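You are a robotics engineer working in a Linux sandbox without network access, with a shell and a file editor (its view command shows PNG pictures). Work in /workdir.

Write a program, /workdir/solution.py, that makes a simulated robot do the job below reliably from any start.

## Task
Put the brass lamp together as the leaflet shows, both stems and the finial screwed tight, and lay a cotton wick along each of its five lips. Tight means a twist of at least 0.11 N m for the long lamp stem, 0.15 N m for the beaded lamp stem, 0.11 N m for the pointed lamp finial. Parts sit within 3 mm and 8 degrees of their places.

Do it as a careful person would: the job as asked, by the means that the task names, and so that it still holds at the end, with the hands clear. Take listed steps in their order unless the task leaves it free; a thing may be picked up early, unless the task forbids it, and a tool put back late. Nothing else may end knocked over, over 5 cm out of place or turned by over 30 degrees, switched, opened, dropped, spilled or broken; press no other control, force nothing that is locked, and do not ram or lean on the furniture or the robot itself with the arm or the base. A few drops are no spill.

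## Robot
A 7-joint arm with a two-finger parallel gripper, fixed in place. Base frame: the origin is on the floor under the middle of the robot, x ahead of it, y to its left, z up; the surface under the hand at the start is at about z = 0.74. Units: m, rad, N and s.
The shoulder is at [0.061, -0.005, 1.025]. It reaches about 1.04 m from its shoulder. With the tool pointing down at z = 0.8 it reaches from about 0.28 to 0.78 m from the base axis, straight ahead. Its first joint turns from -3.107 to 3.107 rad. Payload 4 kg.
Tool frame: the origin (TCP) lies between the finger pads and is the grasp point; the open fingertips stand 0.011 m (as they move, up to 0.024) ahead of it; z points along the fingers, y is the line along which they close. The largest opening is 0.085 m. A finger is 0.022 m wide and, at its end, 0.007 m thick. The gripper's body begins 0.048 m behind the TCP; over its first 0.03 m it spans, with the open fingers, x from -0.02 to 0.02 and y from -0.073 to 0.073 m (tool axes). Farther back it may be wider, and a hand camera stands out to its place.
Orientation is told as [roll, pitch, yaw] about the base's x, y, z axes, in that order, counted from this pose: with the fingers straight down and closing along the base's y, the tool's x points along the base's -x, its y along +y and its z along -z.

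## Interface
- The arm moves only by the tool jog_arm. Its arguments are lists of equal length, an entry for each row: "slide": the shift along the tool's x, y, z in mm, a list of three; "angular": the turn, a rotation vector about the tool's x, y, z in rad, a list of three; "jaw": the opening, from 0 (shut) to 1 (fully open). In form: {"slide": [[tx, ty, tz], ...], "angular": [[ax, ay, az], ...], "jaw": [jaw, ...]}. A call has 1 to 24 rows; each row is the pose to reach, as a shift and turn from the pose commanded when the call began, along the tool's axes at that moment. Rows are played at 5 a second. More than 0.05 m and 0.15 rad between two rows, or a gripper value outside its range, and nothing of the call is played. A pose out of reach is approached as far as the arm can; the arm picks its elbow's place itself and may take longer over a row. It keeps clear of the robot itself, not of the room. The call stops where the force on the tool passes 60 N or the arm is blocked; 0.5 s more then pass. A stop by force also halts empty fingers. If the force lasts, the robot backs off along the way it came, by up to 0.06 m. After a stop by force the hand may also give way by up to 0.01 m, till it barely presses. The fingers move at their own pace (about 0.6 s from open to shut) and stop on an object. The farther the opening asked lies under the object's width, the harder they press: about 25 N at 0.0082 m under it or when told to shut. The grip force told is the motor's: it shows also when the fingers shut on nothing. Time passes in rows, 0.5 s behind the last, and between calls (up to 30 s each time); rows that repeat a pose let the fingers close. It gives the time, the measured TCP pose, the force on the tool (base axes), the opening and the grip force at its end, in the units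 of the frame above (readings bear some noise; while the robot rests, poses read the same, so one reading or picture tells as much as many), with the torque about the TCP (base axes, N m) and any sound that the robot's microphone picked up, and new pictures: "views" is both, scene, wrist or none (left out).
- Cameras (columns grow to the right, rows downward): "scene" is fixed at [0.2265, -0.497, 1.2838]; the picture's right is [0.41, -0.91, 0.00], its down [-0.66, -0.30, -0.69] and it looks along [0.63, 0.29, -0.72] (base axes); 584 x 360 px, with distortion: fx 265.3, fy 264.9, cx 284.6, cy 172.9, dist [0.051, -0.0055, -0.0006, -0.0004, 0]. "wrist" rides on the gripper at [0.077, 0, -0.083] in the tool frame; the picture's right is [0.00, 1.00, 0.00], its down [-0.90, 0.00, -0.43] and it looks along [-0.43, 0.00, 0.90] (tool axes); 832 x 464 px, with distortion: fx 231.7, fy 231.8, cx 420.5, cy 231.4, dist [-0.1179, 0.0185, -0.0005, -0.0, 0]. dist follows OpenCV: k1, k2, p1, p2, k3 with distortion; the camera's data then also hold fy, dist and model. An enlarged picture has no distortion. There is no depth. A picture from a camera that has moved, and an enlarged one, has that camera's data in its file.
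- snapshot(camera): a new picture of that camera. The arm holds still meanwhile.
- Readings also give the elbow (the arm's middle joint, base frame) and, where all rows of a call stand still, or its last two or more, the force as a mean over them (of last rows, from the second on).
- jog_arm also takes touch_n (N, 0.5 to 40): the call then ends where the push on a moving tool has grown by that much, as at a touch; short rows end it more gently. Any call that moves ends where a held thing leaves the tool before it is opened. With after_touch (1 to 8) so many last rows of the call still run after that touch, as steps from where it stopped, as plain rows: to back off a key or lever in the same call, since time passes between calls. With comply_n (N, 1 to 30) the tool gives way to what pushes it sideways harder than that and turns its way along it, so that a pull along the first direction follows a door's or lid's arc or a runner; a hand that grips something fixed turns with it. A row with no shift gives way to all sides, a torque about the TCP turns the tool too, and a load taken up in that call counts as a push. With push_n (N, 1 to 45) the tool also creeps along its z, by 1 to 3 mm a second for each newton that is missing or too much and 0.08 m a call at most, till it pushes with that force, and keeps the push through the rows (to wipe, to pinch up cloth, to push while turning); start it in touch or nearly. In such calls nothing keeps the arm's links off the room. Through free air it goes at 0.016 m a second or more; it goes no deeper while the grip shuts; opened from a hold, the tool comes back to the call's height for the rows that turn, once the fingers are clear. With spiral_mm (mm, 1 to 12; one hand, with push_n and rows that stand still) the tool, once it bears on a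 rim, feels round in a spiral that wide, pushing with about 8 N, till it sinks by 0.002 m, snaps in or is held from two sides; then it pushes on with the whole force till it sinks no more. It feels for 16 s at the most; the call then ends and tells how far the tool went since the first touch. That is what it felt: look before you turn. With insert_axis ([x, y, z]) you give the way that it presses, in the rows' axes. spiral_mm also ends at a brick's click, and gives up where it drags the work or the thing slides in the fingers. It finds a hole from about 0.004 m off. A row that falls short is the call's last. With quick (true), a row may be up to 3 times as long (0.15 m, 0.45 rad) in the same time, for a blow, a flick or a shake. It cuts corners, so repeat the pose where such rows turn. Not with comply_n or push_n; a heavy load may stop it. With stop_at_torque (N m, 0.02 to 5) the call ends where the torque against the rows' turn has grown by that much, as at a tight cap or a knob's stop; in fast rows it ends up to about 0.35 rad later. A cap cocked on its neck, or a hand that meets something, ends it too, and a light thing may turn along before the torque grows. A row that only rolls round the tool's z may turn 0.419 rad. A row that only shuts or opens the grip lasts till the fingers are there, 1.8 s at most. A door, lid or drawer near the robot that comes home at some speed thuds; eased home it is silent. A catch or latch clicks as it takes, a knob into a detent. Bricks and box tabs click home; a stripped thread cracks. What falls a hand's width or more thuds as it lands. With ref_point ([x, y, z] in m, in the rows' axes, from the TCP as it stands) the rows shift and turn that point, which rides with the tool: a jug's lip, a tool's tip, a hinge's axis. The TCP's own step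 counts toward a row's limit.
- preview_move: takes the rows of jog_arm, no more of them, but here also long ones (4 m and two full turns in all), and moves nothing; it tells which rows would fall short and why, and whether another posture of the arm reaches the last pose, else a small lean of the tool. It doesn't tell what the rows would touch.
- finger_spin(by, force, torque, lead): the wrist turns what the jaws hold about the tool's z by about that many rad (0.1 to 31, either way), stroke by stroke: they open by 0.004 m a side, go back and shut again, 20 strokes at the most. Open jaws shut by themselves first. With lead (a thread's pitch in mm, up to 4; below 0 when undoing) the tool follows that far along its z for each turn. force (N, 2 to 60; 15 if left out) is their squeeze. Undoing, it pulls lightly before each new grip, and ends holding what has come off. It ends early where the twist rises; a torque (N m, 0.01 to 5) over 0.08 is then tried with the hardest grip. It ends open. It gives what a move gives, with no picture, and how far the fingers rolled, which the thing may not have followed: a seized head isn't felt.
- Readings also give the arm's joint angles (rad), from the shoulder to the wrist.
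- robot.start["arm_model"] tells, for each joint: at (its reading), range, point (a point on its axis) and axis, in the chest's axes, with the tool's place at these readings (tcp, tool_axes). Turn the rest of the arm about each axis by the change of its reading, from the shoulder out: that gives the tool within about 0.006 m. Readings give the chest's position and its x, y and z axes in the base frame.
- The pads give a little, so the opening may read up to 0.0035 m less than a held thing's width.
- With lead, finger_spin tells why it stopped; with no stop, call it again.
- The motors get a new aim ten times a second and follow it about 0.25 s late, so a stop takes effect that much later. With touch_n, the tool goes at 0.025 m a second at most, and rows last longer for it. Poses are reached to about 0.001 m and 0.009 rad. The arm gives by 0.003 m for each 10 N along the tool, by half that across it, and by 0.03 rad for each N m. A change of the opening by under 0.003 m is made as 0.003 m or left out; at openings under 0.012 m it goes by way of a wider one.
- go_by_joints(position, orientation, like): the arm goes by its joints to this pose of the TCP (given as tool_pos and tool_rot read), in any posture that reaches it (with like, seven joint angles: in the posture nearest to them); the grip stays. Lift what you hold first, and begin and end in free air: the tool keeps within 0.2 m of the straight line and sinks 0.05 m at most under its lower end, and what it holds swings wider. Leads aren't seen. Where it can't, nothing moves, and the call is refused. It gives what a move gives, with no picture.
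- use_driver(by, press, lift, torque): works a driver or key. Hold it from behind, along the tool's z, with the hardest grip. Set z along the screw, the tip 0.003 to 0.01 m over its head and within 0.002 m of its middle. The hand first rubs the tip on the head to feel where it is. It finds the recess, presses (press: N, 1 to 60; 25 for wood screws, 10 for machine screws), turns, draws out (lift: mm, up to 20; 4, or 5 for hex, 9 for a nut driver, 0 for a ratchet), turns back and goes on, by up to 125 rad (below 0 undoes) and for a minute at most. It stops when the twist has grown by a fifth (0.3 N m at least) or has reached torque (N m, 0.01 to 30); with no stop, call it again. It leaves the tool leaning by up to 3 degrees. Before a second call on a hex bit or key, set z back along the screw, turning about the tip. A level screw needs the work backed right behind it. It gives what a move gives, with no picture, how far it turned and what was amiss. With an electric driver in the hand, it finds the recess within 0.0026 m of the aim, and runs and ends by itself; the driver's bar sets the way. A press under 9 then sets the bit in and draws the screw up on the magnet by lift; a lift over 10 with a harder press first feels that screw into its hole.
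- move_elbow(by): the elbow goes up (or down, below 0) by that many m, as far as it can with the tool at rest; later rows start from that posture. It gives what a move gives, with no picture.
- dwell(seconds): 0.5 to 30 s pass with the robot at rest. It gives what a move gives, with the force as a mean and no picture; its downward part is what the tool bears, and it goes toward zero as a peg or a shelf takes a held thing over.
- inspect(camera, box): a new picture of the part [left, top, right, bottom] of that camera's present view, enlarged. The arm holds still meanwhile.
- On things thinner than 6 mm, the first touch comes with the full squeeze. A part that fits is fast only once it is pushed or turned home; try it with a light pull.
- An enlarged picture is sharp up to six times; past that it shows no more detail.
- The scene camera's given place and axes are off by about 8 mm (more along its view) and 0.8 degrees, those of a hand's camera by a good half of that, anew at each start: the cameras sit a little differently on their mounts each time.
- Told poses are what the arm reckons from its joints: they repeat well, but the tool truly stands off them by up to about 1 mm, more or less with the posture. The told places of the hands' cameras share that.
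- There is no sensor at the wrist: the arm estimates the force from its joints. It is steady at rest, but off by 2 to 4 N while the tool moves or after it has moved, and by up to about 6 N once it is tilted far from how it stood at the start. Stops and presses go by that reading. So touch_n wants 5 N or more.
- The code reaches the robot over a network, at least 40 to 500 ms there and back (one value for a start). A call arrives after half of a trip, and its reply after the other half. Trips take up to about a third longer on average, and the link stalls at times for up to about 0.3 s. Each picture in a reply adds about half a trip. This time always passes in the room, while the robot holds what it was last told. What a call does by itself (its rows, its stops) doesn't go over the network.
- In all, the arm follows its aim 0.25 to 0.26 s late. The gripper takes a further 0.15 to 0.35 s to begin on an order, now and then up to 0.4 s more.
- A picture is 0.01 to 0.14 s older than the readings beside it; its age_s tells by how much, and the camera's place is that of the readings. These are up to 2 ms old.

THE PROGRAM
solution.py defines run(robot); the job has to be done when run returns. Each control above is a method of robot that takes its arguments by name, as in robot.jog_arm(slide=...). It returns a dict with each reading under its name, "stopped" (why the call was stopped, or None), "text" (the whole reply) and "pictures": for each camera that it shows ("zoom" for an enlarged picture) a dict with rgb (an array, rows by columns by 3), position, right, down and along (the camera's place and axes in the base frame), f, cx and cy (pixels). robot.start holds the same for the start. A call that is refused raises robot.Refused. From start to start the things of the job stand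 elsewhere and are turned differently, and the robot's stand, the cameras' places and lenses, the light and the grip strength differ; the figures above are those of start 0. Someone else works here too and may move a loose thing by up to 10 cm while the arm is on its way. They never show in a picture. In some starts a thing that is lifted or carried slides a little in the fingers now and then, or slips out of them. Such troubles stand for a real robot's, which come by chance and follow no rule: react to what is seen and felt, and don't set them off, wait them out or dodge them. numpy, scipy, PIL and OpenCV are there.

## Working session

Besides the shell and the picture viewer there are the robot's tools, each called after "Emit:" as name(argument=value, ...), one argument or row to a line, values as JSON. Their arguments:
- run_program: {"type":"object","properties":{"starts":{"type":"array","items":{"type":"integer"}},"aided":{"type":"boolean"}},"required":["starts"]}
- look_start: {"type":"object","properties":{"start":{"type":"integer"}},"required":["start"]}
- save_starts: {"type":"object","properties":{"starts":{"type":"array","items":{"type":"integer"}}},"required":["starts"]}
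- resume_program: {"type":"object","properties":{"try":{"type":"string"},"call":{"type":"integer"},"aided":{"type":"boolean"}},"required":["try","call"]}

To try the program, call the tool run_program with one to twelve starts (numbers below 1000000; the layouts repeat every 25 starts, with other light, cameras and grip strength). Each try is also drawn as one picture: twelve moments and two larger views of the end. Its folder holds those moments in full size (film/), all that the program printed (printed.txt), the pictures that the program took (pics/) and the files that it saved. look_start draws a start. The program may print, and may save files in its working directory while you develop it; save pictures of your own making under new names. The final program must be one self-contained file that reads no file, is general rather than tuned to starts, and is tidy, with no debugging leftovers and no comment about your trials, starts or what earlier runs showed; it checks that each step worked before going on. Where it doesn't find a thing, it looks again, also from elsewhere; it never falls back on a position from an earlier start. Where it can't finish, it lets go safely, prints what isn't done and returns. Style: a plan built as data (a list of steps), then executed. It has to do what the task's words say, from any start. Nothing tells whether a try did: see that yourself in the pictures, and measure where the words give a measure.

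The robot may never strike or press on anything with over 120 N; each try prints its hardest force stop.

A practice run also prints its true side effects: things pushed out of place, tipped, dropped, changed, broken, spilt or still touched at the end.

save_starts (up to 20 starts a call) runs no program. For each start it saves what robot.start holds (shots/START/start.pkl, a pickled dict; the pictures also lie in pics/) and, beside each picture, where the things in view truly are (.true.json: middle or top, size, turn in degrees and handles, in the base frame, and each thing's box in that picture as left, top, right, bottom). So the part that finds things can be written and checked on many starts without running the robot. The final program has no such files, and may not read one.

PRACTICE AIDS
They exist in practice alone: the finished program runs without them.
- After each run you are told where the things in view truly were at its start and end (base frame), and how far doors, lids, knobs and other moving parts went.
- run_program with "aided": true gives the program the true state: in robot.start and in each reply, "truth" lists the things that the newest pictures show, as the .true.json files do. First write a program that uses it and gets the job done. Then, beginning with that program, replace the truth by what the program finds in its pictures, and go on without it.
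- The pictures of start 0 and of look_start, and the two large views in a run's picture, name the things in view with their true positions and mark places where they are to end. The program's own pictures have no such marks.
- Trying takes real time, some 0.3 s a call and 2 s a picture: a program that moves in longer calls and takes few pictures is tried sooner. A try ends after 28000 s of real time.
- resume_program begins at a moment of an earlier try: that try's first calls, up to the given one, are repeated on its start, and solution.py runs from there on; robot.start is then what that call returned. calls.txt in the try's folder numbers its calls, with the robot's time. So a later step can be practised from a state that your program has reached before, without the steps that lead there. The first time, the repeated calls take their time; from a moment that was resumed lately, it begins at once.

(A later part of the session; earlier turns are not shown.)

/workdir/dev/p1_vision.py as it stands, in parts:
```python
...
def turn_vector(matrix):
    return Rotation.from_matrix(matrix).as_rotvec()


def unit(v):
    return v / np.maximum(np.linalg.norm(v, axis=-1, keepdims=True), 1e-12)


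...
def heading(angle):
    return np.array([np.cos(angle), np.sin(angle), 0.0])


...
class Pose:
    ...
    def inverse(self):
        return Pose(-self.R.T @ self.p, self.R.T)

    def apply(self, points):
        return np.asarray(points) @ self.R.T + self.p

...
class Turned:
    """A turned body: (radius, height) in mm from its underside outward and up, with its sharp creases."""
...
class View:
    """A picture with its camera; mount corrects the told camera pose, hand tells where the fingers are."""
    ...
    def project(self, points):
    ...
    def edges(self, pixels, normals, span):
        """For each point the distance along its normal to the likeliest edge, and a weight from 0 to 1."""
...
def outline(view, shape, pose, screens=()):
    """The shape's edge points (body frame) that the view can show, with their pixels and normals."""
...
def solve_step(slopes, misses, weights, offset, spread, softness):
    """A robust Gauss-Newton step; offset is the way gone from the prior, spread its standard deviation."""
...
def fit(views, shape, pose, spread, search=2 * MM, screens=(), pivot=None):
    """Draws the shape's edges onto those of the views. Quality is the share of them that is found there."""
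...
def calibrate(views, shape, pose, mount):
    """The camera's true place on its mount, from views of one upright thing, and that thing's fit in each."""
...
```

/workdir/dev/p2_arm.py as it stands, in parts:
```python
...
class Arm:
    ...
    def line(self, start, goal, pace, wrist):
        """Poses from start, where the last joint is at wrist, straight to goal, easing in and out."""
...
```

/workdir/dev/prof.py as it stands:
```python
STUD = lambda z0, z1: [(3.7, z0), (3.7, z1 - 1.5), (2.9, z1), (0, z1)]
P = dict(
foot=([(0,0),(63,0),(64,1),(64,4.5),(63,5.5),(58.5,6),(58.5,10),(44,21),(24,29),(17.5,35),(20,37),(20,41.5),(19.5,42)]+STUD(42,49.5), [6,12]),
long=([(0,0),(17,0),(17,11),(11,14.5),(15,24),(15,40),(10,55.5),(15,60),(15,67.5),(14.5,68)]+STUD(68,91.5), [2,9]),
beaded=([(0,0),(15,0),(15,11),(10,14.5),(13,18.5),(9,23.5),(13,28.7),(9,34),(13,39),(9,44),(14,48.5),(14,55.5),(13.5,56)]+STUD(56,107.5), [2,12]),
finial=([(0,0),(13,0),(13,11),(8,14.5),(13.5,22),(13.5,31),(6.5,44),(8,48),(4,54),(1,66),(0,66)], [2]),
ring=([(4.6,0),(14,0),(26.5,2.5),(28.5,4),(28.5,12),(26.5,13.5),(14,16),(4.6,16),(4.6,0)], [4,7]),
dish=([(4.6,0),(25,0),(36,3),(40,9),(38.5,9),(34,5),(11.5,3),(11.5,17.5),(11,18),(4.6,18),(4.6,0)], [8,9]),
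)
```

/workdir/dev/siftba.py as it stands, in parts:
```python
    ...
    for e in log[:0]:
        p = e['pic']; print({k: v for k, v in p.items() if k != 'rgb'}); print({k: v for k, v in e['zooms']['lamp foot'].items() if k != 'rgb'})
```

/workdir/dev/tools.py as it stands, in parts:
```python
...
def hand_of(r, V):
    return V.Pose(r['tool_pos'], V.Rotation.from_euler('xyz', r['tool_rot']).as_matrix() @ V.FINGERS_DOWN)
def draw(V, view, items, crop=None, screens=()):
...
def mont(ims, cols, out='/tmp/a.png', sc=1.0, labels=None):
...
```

```bash
cd /workdir; cat > dev/fitprof.py <<'EOF'
from tools import *
import p1_vision as V
from scipy.optimize import least_squares
MM = 0.001
def refit(prof, creases, groups, spans=(4, 3, 2, 2), sig=0.5, fixed=()):
    """groups: list of [views, pose]; returns new profile"""
    prof0 = np.array(prof, float); prof = prof0.copy()
    for L in spans:
        S = V.Turned(prof, creases); obs = []
        for gi, g in enumerate(groups):
            g[1] = V.fit(g[0], S, g[1], [0.003, 0.003, 0.003, 0, 0, 0], 0.001).pose
            for v in g[0]:
                own = V.fit([v], S, g[1], [0.0005] * 3 + [0, 0, 0], 0.001).pose
                p, px, n = V.outline(v, S, own)
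                if len(p) < 10: continue
                d, w = v.edges(px, n, L)
                rz = np.c_[np.hypot(p[:, 0], p[:, 1]), p[:, 2]] / MM
                A, B = prof[:-1], prof[1:]
                t = np.clip(((rz[:, None] - A) * (B - A)).sum(2) / ((B - A) ** 2).sum(1), 0, 1)
                dist = np.linalg.norm(A + t[..., None] * (B - A) - rz[:, None], axis=2); k = dist.argmin(1); t = t[np.arange(len(k)), k]
                rad = V.unit(np.c_[p[:, :2], np.zeros(len(p))])
                W = own.apply(p)
                jr = ((v.project(W + rad * 1e-5) - px) * n).sum(1) * 100; jz = ((v.project(W + V.UP * 1e-5) - px) * n).sum(1) * 100
                J = np.zeros((len(p), len(prof), 2)); a = np.arange(len(p))
                for kk, ww in ((k, 1 - t), (k + 1, t)):
                    J[a, kk, 0] += ww * jr; J[a, kk, 1] += ww * jz
                Jp = np.array([((v.project(W + e * 1e-5) - px) * n).sum(1) * 100 for e in np.eye(3)]).T
                obs.append((J.reshape(len(p), -1), Jp, d, w, (own.p - g[1].p) / MM, gi))
        n1 = prof.size; N = n1 + 3 * len(obs) + 3 * len(groups)
        J = np.zeros((sum(len(o[2]) for o in obs), N)); r = 0; offs = np.zeros(N); offs[:n1] = (prof - prof0).ravel()
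        for i, o in enumerate(obs):
            m = len(o[2]); J[r:r + m, :n1] = o[0]; J[r:r + m, n1 + 3 * i:n1 + 3 * i + 3] = o[1]; offs[n1 + 3 * i:n1 + 3 * i + 3] = o[4]
            j = n1 + 3 * len(obs) + 3 * o[5]; J[r:r + m, j:j + 3] = o[1]; r += m
        sp = np.r_[np.full(n1, sig), np.full(3 * len(obs), 0.15), np.full(3 * len(groups), 5.0)]
        sp[:n1][(prof0 == 0).ravel()] = 1e-5
        for k, c in fixed: sp[2 * k + c] = 1e-5
        st = V.solve_step(J, np.concatenate([o[2] for o in obs]), np.concatenate([o[3] for o in obs]), offs, sp, L / 2)
        prof = prof + st[:n1].reshape(-1, 2)
    return prof
def fmt(p): return '[' + ', '.join('(%g, %g)' % (round(a, 1) + 0, round(b, 1) + 0) for a, b in p) + ']'
def load(run):
    return pickle.load(open(f'/workdir/runs/{run}/log.pkl', 'rb'))
def views(log, name, m): return [V.View(e['zooms'][name], m, hand_of(e['r'], V), e['r']['width']) for e in log if name in e['zooms']]
def calib(log, S, pose, m=None, n=2, verbose=False):
    m = m or V.Pose([0, 0, 0])
    for it in range(n):
        vs = views(log, 'lamp foot', m)[:13]; fs = [V.fit([v], S, pose, [0.01, 0.01, 0.01, 0.005, 0.005, 0], search=0.007 if it == 0 else 0.002) for v in vs]
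        if verbose and it == n - 1:
            for f in fs: print((f.pose.p - pose.p) * 1000, f.quality.round(2))
        m, pose = V.calibrate([(v, f.pose) for v, f in zip(vs, fs)], S, pose, m)
    print('mount', m.p * 1000, np.degrees(V.turn_vector(m.R)), pose.p * 1000)
    return m, pose
EOF
cat > /tmp/v.py <<'EOF'
import sys; sys.path.insert(0,'dev')
from fitprof import *
from prof import P
L5,L10=load('005_start0'),load('010_start10')
prof,cr=P['foot']
for it in range(3):
    S=V.Turned(prof,cr)
    m5,p5=calib(L5,S,V.Pose([0.577,-0.0597,0.7393]),n=3); m10,p10=calib(L10,S,V.Pose([0.584,-0.045,0.74]),n=3,verbose=it==2)
    G=[[views(L5,'lamp foot',m5),p5],[views(L10,'lamp foot',m10),p10]]
    prof=refit(prof,cr,G,fixed=[(12,1)]); print(fmt(prof))
pickle.dump(((m5.p,m5.R),(m10.p,m10.R)),open('dev/m.pkl','wb'))
S=V.Turned(prof,cr)
v=G[0][0][-1]; f=V.fit([v],S,G[0][1],[0.01]*3+[0]*3,0.004)
ims=[draw(V,v,[(S,f.pose)],(600,1.3))]
for v in (G[1][0][2],G[1][0][-1]):
    f=V.fit([v],S,G[1][1],[0.01]*3+[0]*3); ims.append(draw(V,v,[(S,f.pose)],(600,1.3)))
mont([i[50:550] for i in ims],3)
EOF
python3 /tmp/v.py
```

```text
mount [ 1.854 -1.885  0.114] [-0.247  0.     0.037] [576.97  -59.631 739.598]
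mount [ 0.208 -2.713 -3.92 ] [0.234 0.158 0.478] [584.579 -44.72  739.847]
[(0, 0), (62.8, 0), (63.6, 0.2), (63.9, 5.6), (63, 5.5), (58.4, 6), (58.1, 8.5), (44, 21.1), (24, 29), (17.5, 35), (19.2, 36.2), (19.6, 42.3), (19.5, 42), (3.8, 42), (4.1, 48.5), (3, 49.8), (0, 49.5)]
mount [ 1.512 -2.454  0.581] [-0.35   0.069  0.034] [576.984 -59.662 738.939]
mount [ 0.06  -2.975 -3.663] [0.184 0.186 0.544] [584.603 -44.733 739.068]
[(0, 0), (62.8, 0), (63.4, -0.3), (63.8, 6), (63, 5.5), (58.4, 6), (58.1, 8.5), (44, 21.1), (24, 29), (17.5, 35), (18.7, 35.6), (19.6, 42.5), (19.5, 42), (3.9, 42), (4.1, 48.7), (3, 50.1), (0, 49.5)]
mount [ 1.48  -2.413  0.885] [-0.332  0.075  0.035] [576.979 -59.66  738.704]
[-0.012 -0.206 -0.288] 0.72
[-0.042  0.216 -0.54 ] 0.9
[ 0.151 -0.073 -0.414] 0.78
[ 0.097 -0.062 -0.459] 0.81
[-0.298  0.064 -0.181] 0.83
[ 0.185 -0.011  0.105] 0.78
[ 0.002 -0.054 -0.017] 0.81
[-0.076 -0.116  0.178] 0.7
[-0.246 -0.295 -0.038] 0.64
[ 0.11  -0.147  0.648] 0.7
mount [ 0.066 -3.039 -3.468] [0.176 0.182 0.548] [584.608 -44.736 738.861]
[(0, 0), (62.8, 0), (63.2, -0.5), (63.7, 6.2), (63, 5.5), (58.5, 6), (58, 8.6), (44, 21.1), (24, 28.9), (17.5, 35), (18.3, 35), (19.6, 42.6), (19.5, 42), (3.9, 42), (4.1, 48.9), (3.1, 50.4), (0, 49.5)]
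```

View /tmp/a.png

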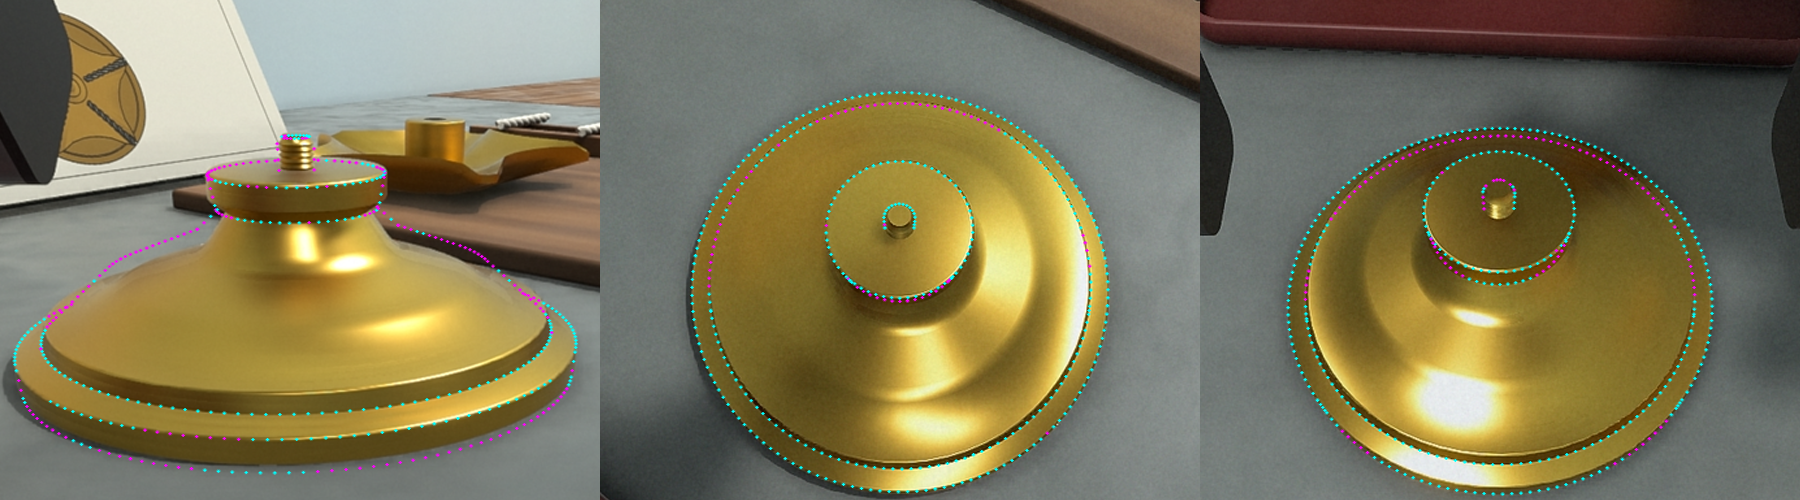

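```bash
cd /workdir; cat >> dev/fitprof.py <<'EOF'
def hough(vps, r0, r1, z0, z1, sc=10, prof=None, arc=1.5):
    r, z = np.meshgrid(np.arange(r0 * sc, r1 * sc) / sc * MM, np.arange(z1 * sc, z0 * sc, -1) / sc * MM)
    acc = np.zeros(r.shape); cnt = np.zeros(r.shape)
    for v, pose in vps:
        gx = cv2.Sobel(v.channels, cv2.CV_32F, 1, 0) / 8; gy = cv2.Sobel(v.channels, cv2.CV_32F, 0, 1) / 8
        eye = pose.inverse().apply(v.camera.p); side = np.arctan2(eye[1], eye[0])
        for a in side + np.linspace(-arc, arc, 25):
            P = pose.apply(np.stack([r * np.cos(a), r * np.sin(a), z], -1)); px = v.project(P).astype(np.float32)
            Pm = P[P.shape[0] // 2, P.shape[1] // 2]
            t = V.unit(v.project(Pm + pose.R @ V.heading(a + np.pi / 2) * 1e-4) - v.project(Pm))
            g = np.linalg.norm(cv2.remap(gx, px[..., 0], px[..., 1], cv2.INTER_LINEAR) * t[1] - cv2.remap(gy, px[..., 0], px[..., 1], cv2.INTER_LINEAR) * t[0], axis=2)
            acc += np.log1p(g / 2); cnt += 1
    acc /= cnt; im = cv2.applyColorMap(np.clip((acc - acc.min()) / (acc.max() - acc.min()) * 255, 0, 255).astype(np.uint8), cv2.COLORMAP_INFERNO)[:, :, ::-1].copy()
    for zz in range(-(-z0 // 5) * 5, z1, 5): y = (z1 - zz) * sc; cv2.line(im, (0, y), (8, y), (0, 255, 255)); cv2.putText(im, str(zz), (10, y + 4), 0, 0.4, (0, 255, 255))
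    for rr in range(-(-r0 // 5) * 5, r1, 5): x = (rr - r0) * sc; cv2.line(im, (x, 0), (x, 8), (0, 255, 255)); cv2.putText(im, str(rr), (x - 8, 22), 0, 0.4, (0, 255, 255))
    if prof is not None: cv2.polylines(im, [np.round((np.array(prof) * [1, -1] + [-r0, z1]) * sc).astype(np.int32)], False, (0, 255, 0), 1)
    from scipy import ndimage
    sm = ndimage.gaussian_filter(acc, 1.5); pk = np.argwhere((sm == ndimage.maximum_filter(sm, 15)) & (sm > sm.min() + 0.6 * np.ptp(sm)))
    print([(round(float(r[i, j]) * 1000, 1), round(float(z[i, j]) * 1000, 1), round(float(sm[i, j]), 1)) for i, j in pk])
    return im
def mounts(): return [V.Pose(*m) for m in pickle.load(open('/workdir/dev/m.pkl', 'rb'))]
EOF
cat > /tmp/v.py <<'EOF'
import sys; sys.path.insert(0,'dev')
from fitprof import *
from prof import P
L5,L10=load('005_start0'),load('010_start10'); m5,m10=mounts()
prof=[(0, 0), (63.6, 0), (63.8, 5.6), (58, 8.6), (57.5, 12), (44, 18), (24, 27), (17.5, 35), (19.6, 36.5), (19.6, 42.2), (3.9, 42.2), (4.0, 48.7), (3.1, 50), (0, 50)]
S=V.Turned(prof,[9])
vps=[(v,V.fit([v],S,V.Pose(p),[0.001]*3+[0]*3,0.002).pose) for L,m,p in ((L5,m5,[0.577,-0.0597,0.739]),(L10,m10,[0.5846,-0.0447,0.739])) for v in views(L,'lamp foot',m)]
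ims=[hough(vps,0,70,-5,55,10,prof)]
vs=views(L10,'round drip dish',m10); S=V.Turned(*P['dish']); f=V.fit(vs,S,V.Pose([0.5445,-0.261,0.7475]),[0.003]*3+[0]*3,0.003); print(f.pose.p,f.quality)
ims.append(hough([(v,f.pose) for v in vs],0,45,-5,25,15,P['dish'][0],3.1))
vs=views(L10,'lamp ring',m10); S=V.Turned(*P['ring']); f=V.fit(vs,S,V.Pose([0.5365,0.224,0.7435]),[0.003]*3+[0]*3,0.003); print(f.pose.p,f.quality)
vps=[(v,f.pose) for v in vs]
vs=views(L5,'lamp ring',m5); vps+=[(v,V.fit([v],S,V.Pose([0.525,0.207,0.7435]),[0.002]*3+[0]*3,0.003).pose) for v in vs]
ims.append(hough(vps,0,33,-5,25,15,P['ring'][0]))
mont(ims,3)
EOF
python3 /tmp/v.py
```

```text
[(2.8, 50.0, 1.6), (19.6, 41.7, 2.0), (56.7, 10.8, 2.2), (58.0, 7.4, 1.9), (63.8, 5.4, 2.4)]
[ 0.545 -0.26   0.748] 0.5513444
[(4.5, 17.9, 2.2), (11.5, 16.9, 1.4), (40.1, 8.8, 1.9)]
[0.537 0.225 0.743] 0.27101776
[(4.9, 17.3, 1.3), (4.4, 15.9, 1.7), (28.5, 14.5, 1.2), (26.1, 13.9, 1.5), (28.1, 11.8, 1.8), (26.1, 11.1, 1.2), (28.0, 3.7, 1.2), (27.4, 2.6, 1.2)]
```

View /tmp/a.png

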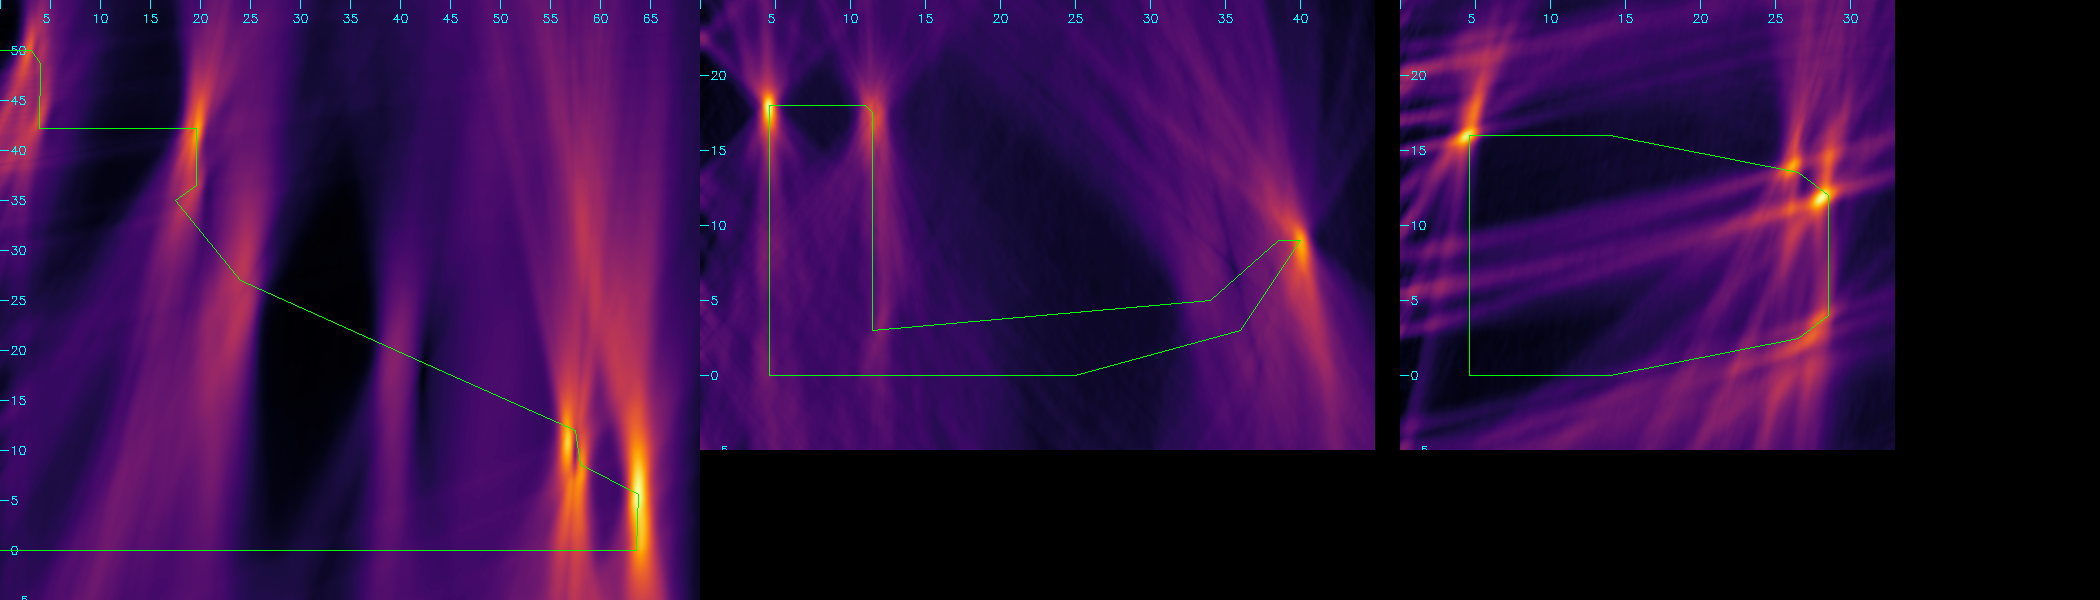

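```bash
cd /workdir; cat > dev/prof.py <<'EOF'
STUD = lambda z0, z1: [(3.8, z0), (3.8, z1 - 1.2), (2.9, z1), (0, z1)]
P = dict(
foot=([(0,0),(63.8,0),(63.8,5.2),(58,7.3),(56.8,10.8),(40,19),(24,27),(17.5,35),(19.7,36.5),(19.7,42)]+STUD(42,49.7), [9]),
long=([(0,0),(17,0),(17,11),(11,14.5),(15,24),(15,40),(10,55.5),(14.9,60),(14.9,68)]+STUD(68,91.5), [2,8]),
beaded=([(0,0),(15,0),(15,11),(10,14.5),(13,18.5),(9,23.5),(13,28.7),(9,34),(13,39),(9,44),(13.9,48.5),(13.9,56)]+STUD(56,107.5), [2,11]),
finial=([(0,0),(13,0),(13,11),(8,14.5),(13.5,22),(13.5,31),(6.5,44),(8,48),(4,54),(1,66),(0,66)], [2]),
ring=([(4.5,0),(14,0),(26.2,2),(28.3,4),(28.3,12),(26.2,14),(12,16),(4.5,16),(4.5,0)], [4,7]),
dish=([(4.5,0),(25,0),(36,3),(40,8.8),(34,5),(11.5,3),(11.5,18),(4.5,18),(4.5,0)], [6,7]),
)
EOF
cat > /tmp/v.py <<'EOF'
import sys; sys.path.insert(0,'dev')
from fitprof import *
from prof import P
L5,L10=load('005_start0'),load('010_start10')
prof,cr=P['foot']
S=V.Turned(prof,cr)
m5,p5=calib(L5,S,V.Pose([0.577,-0.0597,0.7393]),n=3); m10,p10=calib(L10,S,V.Pose([0.584,-0.045,0.74]),n=3,verbose=True)
G=[[views(L5,'lamp foot',m5),p5],[views(L10,'lamp foot',m10),p10]]
print(fmt(refit(prof,cr,G,spans=(2,2),sig=0.3,fixed=[(9,1)])))
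pickle.dump(((m5.p,m5.R),(m10.p,m10.R)),open('dev/m.pkl','wb'))
ims=[]
for n,k,a,b in (('long lamp stem','long',[0.656,0.110,0.7435],[0.6485,0.1065,0.7435]),('beaded lamp stem','beaded',[0.645,0.22,0.7435],[0.6565,0.2165,0.7435]),('pointed lamp finial','finial',[0.537,0.097,0.7435],[0.5285,0.1145,0.7435]),('lamp ring','ring',[0.525,0.207,0.7435],[0.5365,0.2245,0.7435]),('round drip dish','dish',None,[0.545,-0.26,0.748])):
    prof,cr=P[k]
    G=[[views(L10,n,m10),V.Pose(b)]]+([[[v],V.Pose(a)] for v in views(L5,n,m5)] if a else [])
    S=V.Turned(prof,cr)
    for g in G: g[1]=V.fit(g[0],S,g[1],[0.002]*3+[0]*3,0.002).pose
    new=refit(prof,cr,G,spans=(3,2,2),sig=0.3); print(k,fmt(new),G[0][1].p*1000)
    S=V.Turned(new,cr)
    print('   ',[ ((f.pose.p-G[0][1].p).round(4)*1000,f.quality.round(2)) for f in [V.fit([v],S,G[0][1],[0.002]*3+[0]*3,0.001) for v in G[0][0]]])
    for v in (G[0][0][0],G[0][0][1]):
        f=V.fit([v],S,G[0][1],[0.002]*3+[0]*3,0.001); ims.append(draw(V,v,[(S,f.pose)],(360,0.9)))
mont(ims[0::2]+ims[1::2],5)
EOF
python3 /tmp/v.py | sed 's/array//g; s/np.float32//g'
```

```text
mount [ 1.455 -2.328  0.86 ] [-0.323  0.08   0.034] [576.963 -59.669 739.425]
[-0.027 -0.37  -0.463] 0.8
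[-0.011  0.245 -0.612] 0.91
[ 0.095 -0.123 -0.344] 0.78
[ 0.074 -0.247 -0.69 ] 0.86
[-0.335  0.08  -0.284] 0.83
[ 0.227 -0.069  0.118] 0.74
[ 0.026 -0.077 -0.112] 0.9
[-0.047 -0.06   0.089] 0.76
[-0.23  -0.294 -0.058] 0.67
[ 0.101 -0.058  0.533] 0.76
mount [ 0.153 -2.795 -3.476] [0.22  0.166 0.525] [584.593 -44.685 739.598]
[(0, 0), (63.5, 0), (63.7, 5.5), (57.9, 7.3), (56.7, 11.3), (40, 19), (24, 27), (17.5, 35), (19.6, 36.3), (19.6, 42), (3.9, 42), (4, 48.5), (2.9, 49.6), (0, 49.7)]
long [(0, 0), (16.9, 0), (16.8, 10.7), (11.1, 14.4), (14.9, 24.1), (14.9, 39.9), (9.8, 55.5), (14.9, 60.1), (14.9, 67.8), (3.7, 68), (3.9, 90.2), (3.1, 91.5), (0, 91.5)] [649.325 106.521 743.732]
    [(([ 0. , -0. , -0.1]), (0.85)), (([ 0.1, -0.1, -0.4]), (0.78)), (([-0.2,  0. , -0.2]), (0.73)), (([ 0.1, -0.1,  0.3]), (0.74))]
beaded [(0, 0), (14.9, 0), (14.8, 10.8), (10, 14.5), (13.1, 18.6), (9, 23.5), (13.2, 28.7), (9.1, 34), (13.2, 38.9), (9, 44), (13.8, 48.8), (13.9, 55.7), (3.9, 56), (3.9, 106.1), (3.1, 107.6), (0, 107.5)] [657.141 216.055 743.931]
    [(([-0.2,  0.2, -0.5]), (0.74)), (([ 0. , -0.1, -0.2]), (0.83)), (([-0.1,  0. , -0.7]), (0.75)), (([0. , 0. , 0.1]), (0.85))]
finial [(0, 0), (13, 0), (12.9, 10.8), (8.2, 14.3), (13.4, 22), (13.4, 31), (6.6, 43.9), (8, 48.2), (3.9, 54), (0.9, 66), (0, 66)] [529.346 114.537 744.543]
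    [(([ 0. , -0. , -0.2]), (0.77)), (([-0.1,  0.2,  0.3]), (0.93)), (([-0. , -0. , -0.1]), (0.89)), (([0.1, 0. , 0.1]), (0.74))]
ring [(4.5, 0), (14, 0), (26.1, 2), (28, 4), (28, 11.9), (26.1, 14), (12, 16), (4.5, 16.1), (4.5, 0)] [537.141 224.294 744.205]
    [(([-0.1,  0.3, -0.2]), (0.98)), (([ 0.1, -0.2, -0.3]), (0.95)), (([-0.1, -0.2, -0.2]), (0.97)), (([ 0. ,  0.1, -0. ]), (0.84))]
dish [(4.5, 0), (25, 0), (36, 3), (40.1, 8.9), (34, 5), (11.7, 3), (11.5, 18), (4.5, 17.9), (4.5, 0)] [ 544.821 -260.274  748.506]
    [(([ 0.2, -0.2, -0.4]), (0.9)), (([ 0.2,  0.1, -0.1]), (0.82)), (([ 0.1, -0. , -0.3]), (0.81)), (([-0.1, -0.2,  0.2]), (0.84)), (([-0.3,  0. , -0.4]), (0.87)), (([ 0.3,  0.3, -0.7]), (0.77)), (([-0. ,  0.2, -0.5]), (0.87))]
```

View /tmp/a.png

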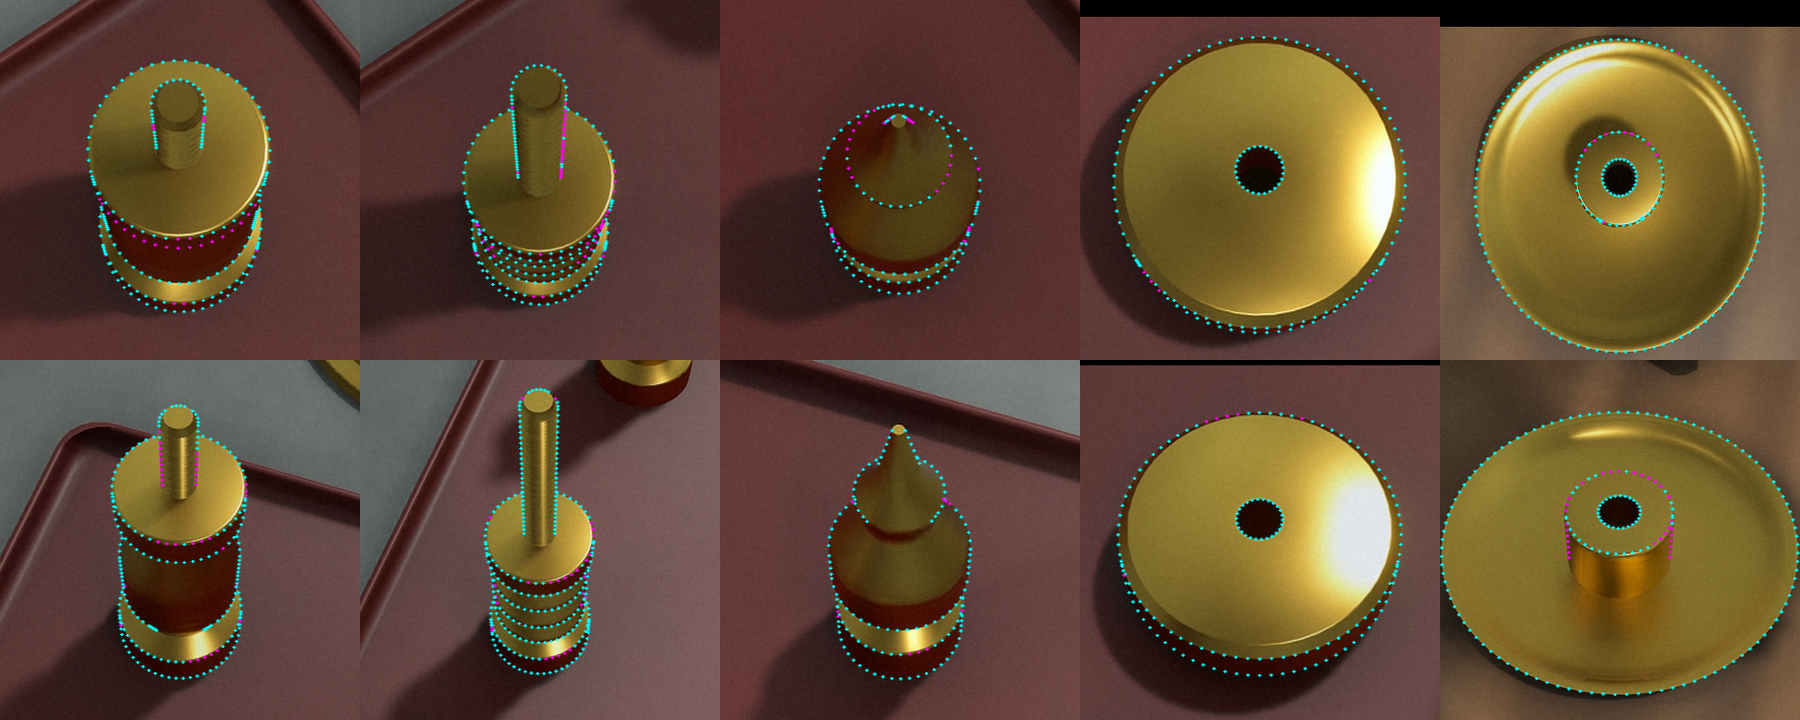

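```bash
cd /workdir; cat > dev/prof.py <<'EOF'
P = dict(
foot=([(0, 0), (63.6, 0), (63.7, 5.4), (57.9, 7.3), (56.7, 11.2), (40, 19), (24, 27), (17.5, 35), (19.6, 36.3), (19.6, 42), (3.9, 42), (3.9, 48.5), (2.9, 49.6), (0, 49.6)], [9]),
long=([(0, 0), (16.9, 0), (16.9, 10.7), (11, 14.4), (14.9, 24), (14.9, 40), (9.8, 55.5), (14.9, 60), (14.9, 67.8), (3.9, 68), (3.9, 90.2), (3, 91.5), (0, 91.5)], [2,8]),
beaded=([(0, 0), (14.9, 0), (14.9, 10.8), (10, 14.5), (13.1, 18.6), (9, 23.5), (13.1, 28.7), (9, 34), (13.1, 38.9), (9, 44), (13.9, 48.8), (13.9, 55.8), (3.9, 56), (3.9, 106.2), (3, 107.5), (0, 107.5)], [2,11]),
finial=([(0, 0), (12.9, 0), (12.9, 10.8), (8.2, 14.3), (13.4, 22), (13.4, 31), (6.6, 43.9), (8, 48.2), (3.9, 54), (0.9, 66), (0, 66)], [2]),
ring=([(4.5, 0), (14, 0), (26.1, 2), (28, 4), (28, 12), (26.1, 14), (12, 16), (4.5, 16), (4.5, 0)], [4,7]),
dish=([(4.5,0),(25,0),(36,3),(40.1,8.9),(34,5),(11.5,3),(11.5,18),(4.5,18),(4.5,0)], [6,7]),
hub=([(4.5,0),(11.5,0),(11.5,6),(11.5,26),(4.5,26),(4.5,0)], [3,4]),
)
EOF
cat > /tmp/v.py <<'EOF'
import sys; sys.path.insert(0,'dev')
from fitprof import *
from prof import P
L5,L10=load('005_start0'),load('010_start10'); m5,m10=mounts()
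S=V.Turned(*P['hub'])
vs=views(L10,'star oil bowl',m10)
for dx in (0,-0.003,-0.006):
    f=V.fit(vs,S,V.Pose([0.6615+dx,-0.2245,0.748]),[0.003]*3+[0]*3,0.003); print(f.pose.p,f.quality)
    if dx==0 or f.quality>best.quality: best=f
f=best
vps=[(v,V.fit([v],S,f.pose,[0.0004]*3+[0]*3,0.001).pose) for v in vs]
# top-down warps at z=17 to see the outline
ims=[]
for v,p in vps[:1]+vps[5:6]:
    x,y=np.meshgrid(np.arange(-350,350)/5*MM,np.arange(350,-350,-1)/5*MM)
    px=v.project(p.p+np.stack([x,y,np.full(x.shape,0.018)],-1)).astype(np.float32); ims.append(cv2.remap(v.rgb,px[...,0],px[...,1],cv2.INTER_LINEAR))
v=views(L5,'star oil bowl',m5)[-1]; ims.append(cv2.resize(v.rgb[::-1,::-1][130:400,200:630],None,fx=1.62,fy=1.62))
mont(ims,3,sc=0.85)
G=[]
for v,p in vps:
    y=v.channels[...,1]; G.append((cv2.Sobel(v.channels,cv2.CV_32F,1,0)/8,cv2.Sobel(v.channels,cv2.CV_32F,0,1)/8))
r,z=np.meshgrid(np.arange(35,66,0.1)*MM,np.arange(8,28,0.1)*MM)
def score(phi,yaw):
    acc=0
    for (v,p),(gx,gy) in zip(vps,G):
        mag=np.log1p(np.sqrt((gx**2+gy**2).sum(2))/2)
        for k in range(5):
            for s in (-1,1):
                a=yaw+k*2*np.pi/5+s*phi
                px=v.project(p.p+np.stack([r*np.cos(a),r*np.sin(a),z],-1)).astype(np.float32)
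                acc=acc+cv2.remap(mag,px[...,0],px[...,1],cv2.INTER_LINEAR)
    return acc/len(vps)/10
ys=np.radians(np.arange(0.5,3.1,0.25)); sc=[score(np.radians(12),y).max() for y in ys]; print(np.array(sc)); yaw=ys[np.argmax(sc)]; print('yaw',np.degrees(yaw))
for ph in (0,1,2,3,4,5,6,8,10,12,15,18,22,26,31,36):
    a=score(np.radians(ph),yaw); i=np.unravel_index(a.argmax(),a.shape); print((ph,round(float(r[i]*1000),1),round(float(z[i]*1000),1),round(float(a.max()),2)),end=' ')
EOF
python3 /tmp/v.py
```

```text
[ 0.661 -0.225  0.748] 0.094193205
[ 0.657 -0.225  0.748] 0.5462902
[ 0.657 -0.225  0.748] 0.5424405
[1.369 1.356 1.366 1.524 1.717 1.914 2.071 2.081 1.957 1.716 1.479]
yaw 2.25
(0, 62.1, 13.5, 2.11) (1, 62.0, 13.5, 2.1) (2, 61.9, 13.5, 2.13) (3, 61.7, 13.7, 2.15) (4, 60.6, 14.3, 2.17) (5, 59.3, 15.1, 2.06) (6, 58.1, 15.9, 2.01) (8, 55.6, 16.9, 2.03) (10, 52.9, 16.9, 2.04) (12, 50.5, 17.0, 2.08) (15, 47.5, 17.2, 2.1) (18, 45.9, 17.2, 2.13) (22, 44.2, 17.1, 2.11) (26, 42.8, 17.1, 2.09) (31, 42.0, 17.2, 2.08) (36, 41.6, 17.2, 2.05) 
```

View /tmp/a.png

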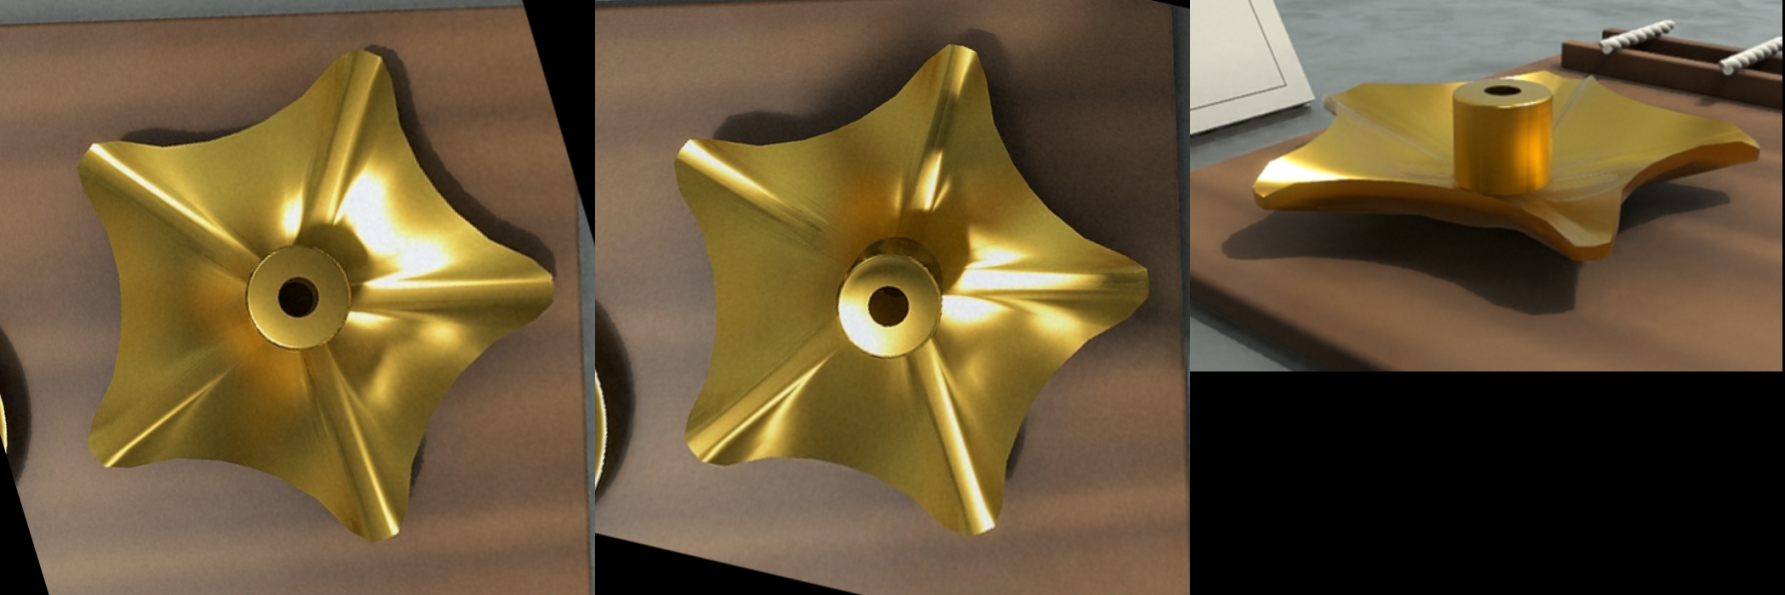

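```bash
cd /workdir; ls; ls dev runs; wc -l dev/*.py
```

```text
dev
pics
runs
shots
solution.py
start0
dev:
base.py
cam.py
fitprof.py
m.pkl
m9.pkl
mont.py
p1_vision.py
p2_arm.py
prof.py
siftba.py
tools.py

runs:
002_start1
003_start0
004_start0
005_start0
006_start0
007_start0
008_start0
009_start1
010_start10
   45 dev/base.py
   35 dev/cam.py
   73 dev/fitprof.py
   19 dev/mont.py
  320 dev/p1_vision.py
  117 dev/p2_arm.py
    9 dev/prof.py
   65 dev/siftba.py
   27 dev/tools.py
  710 total
```

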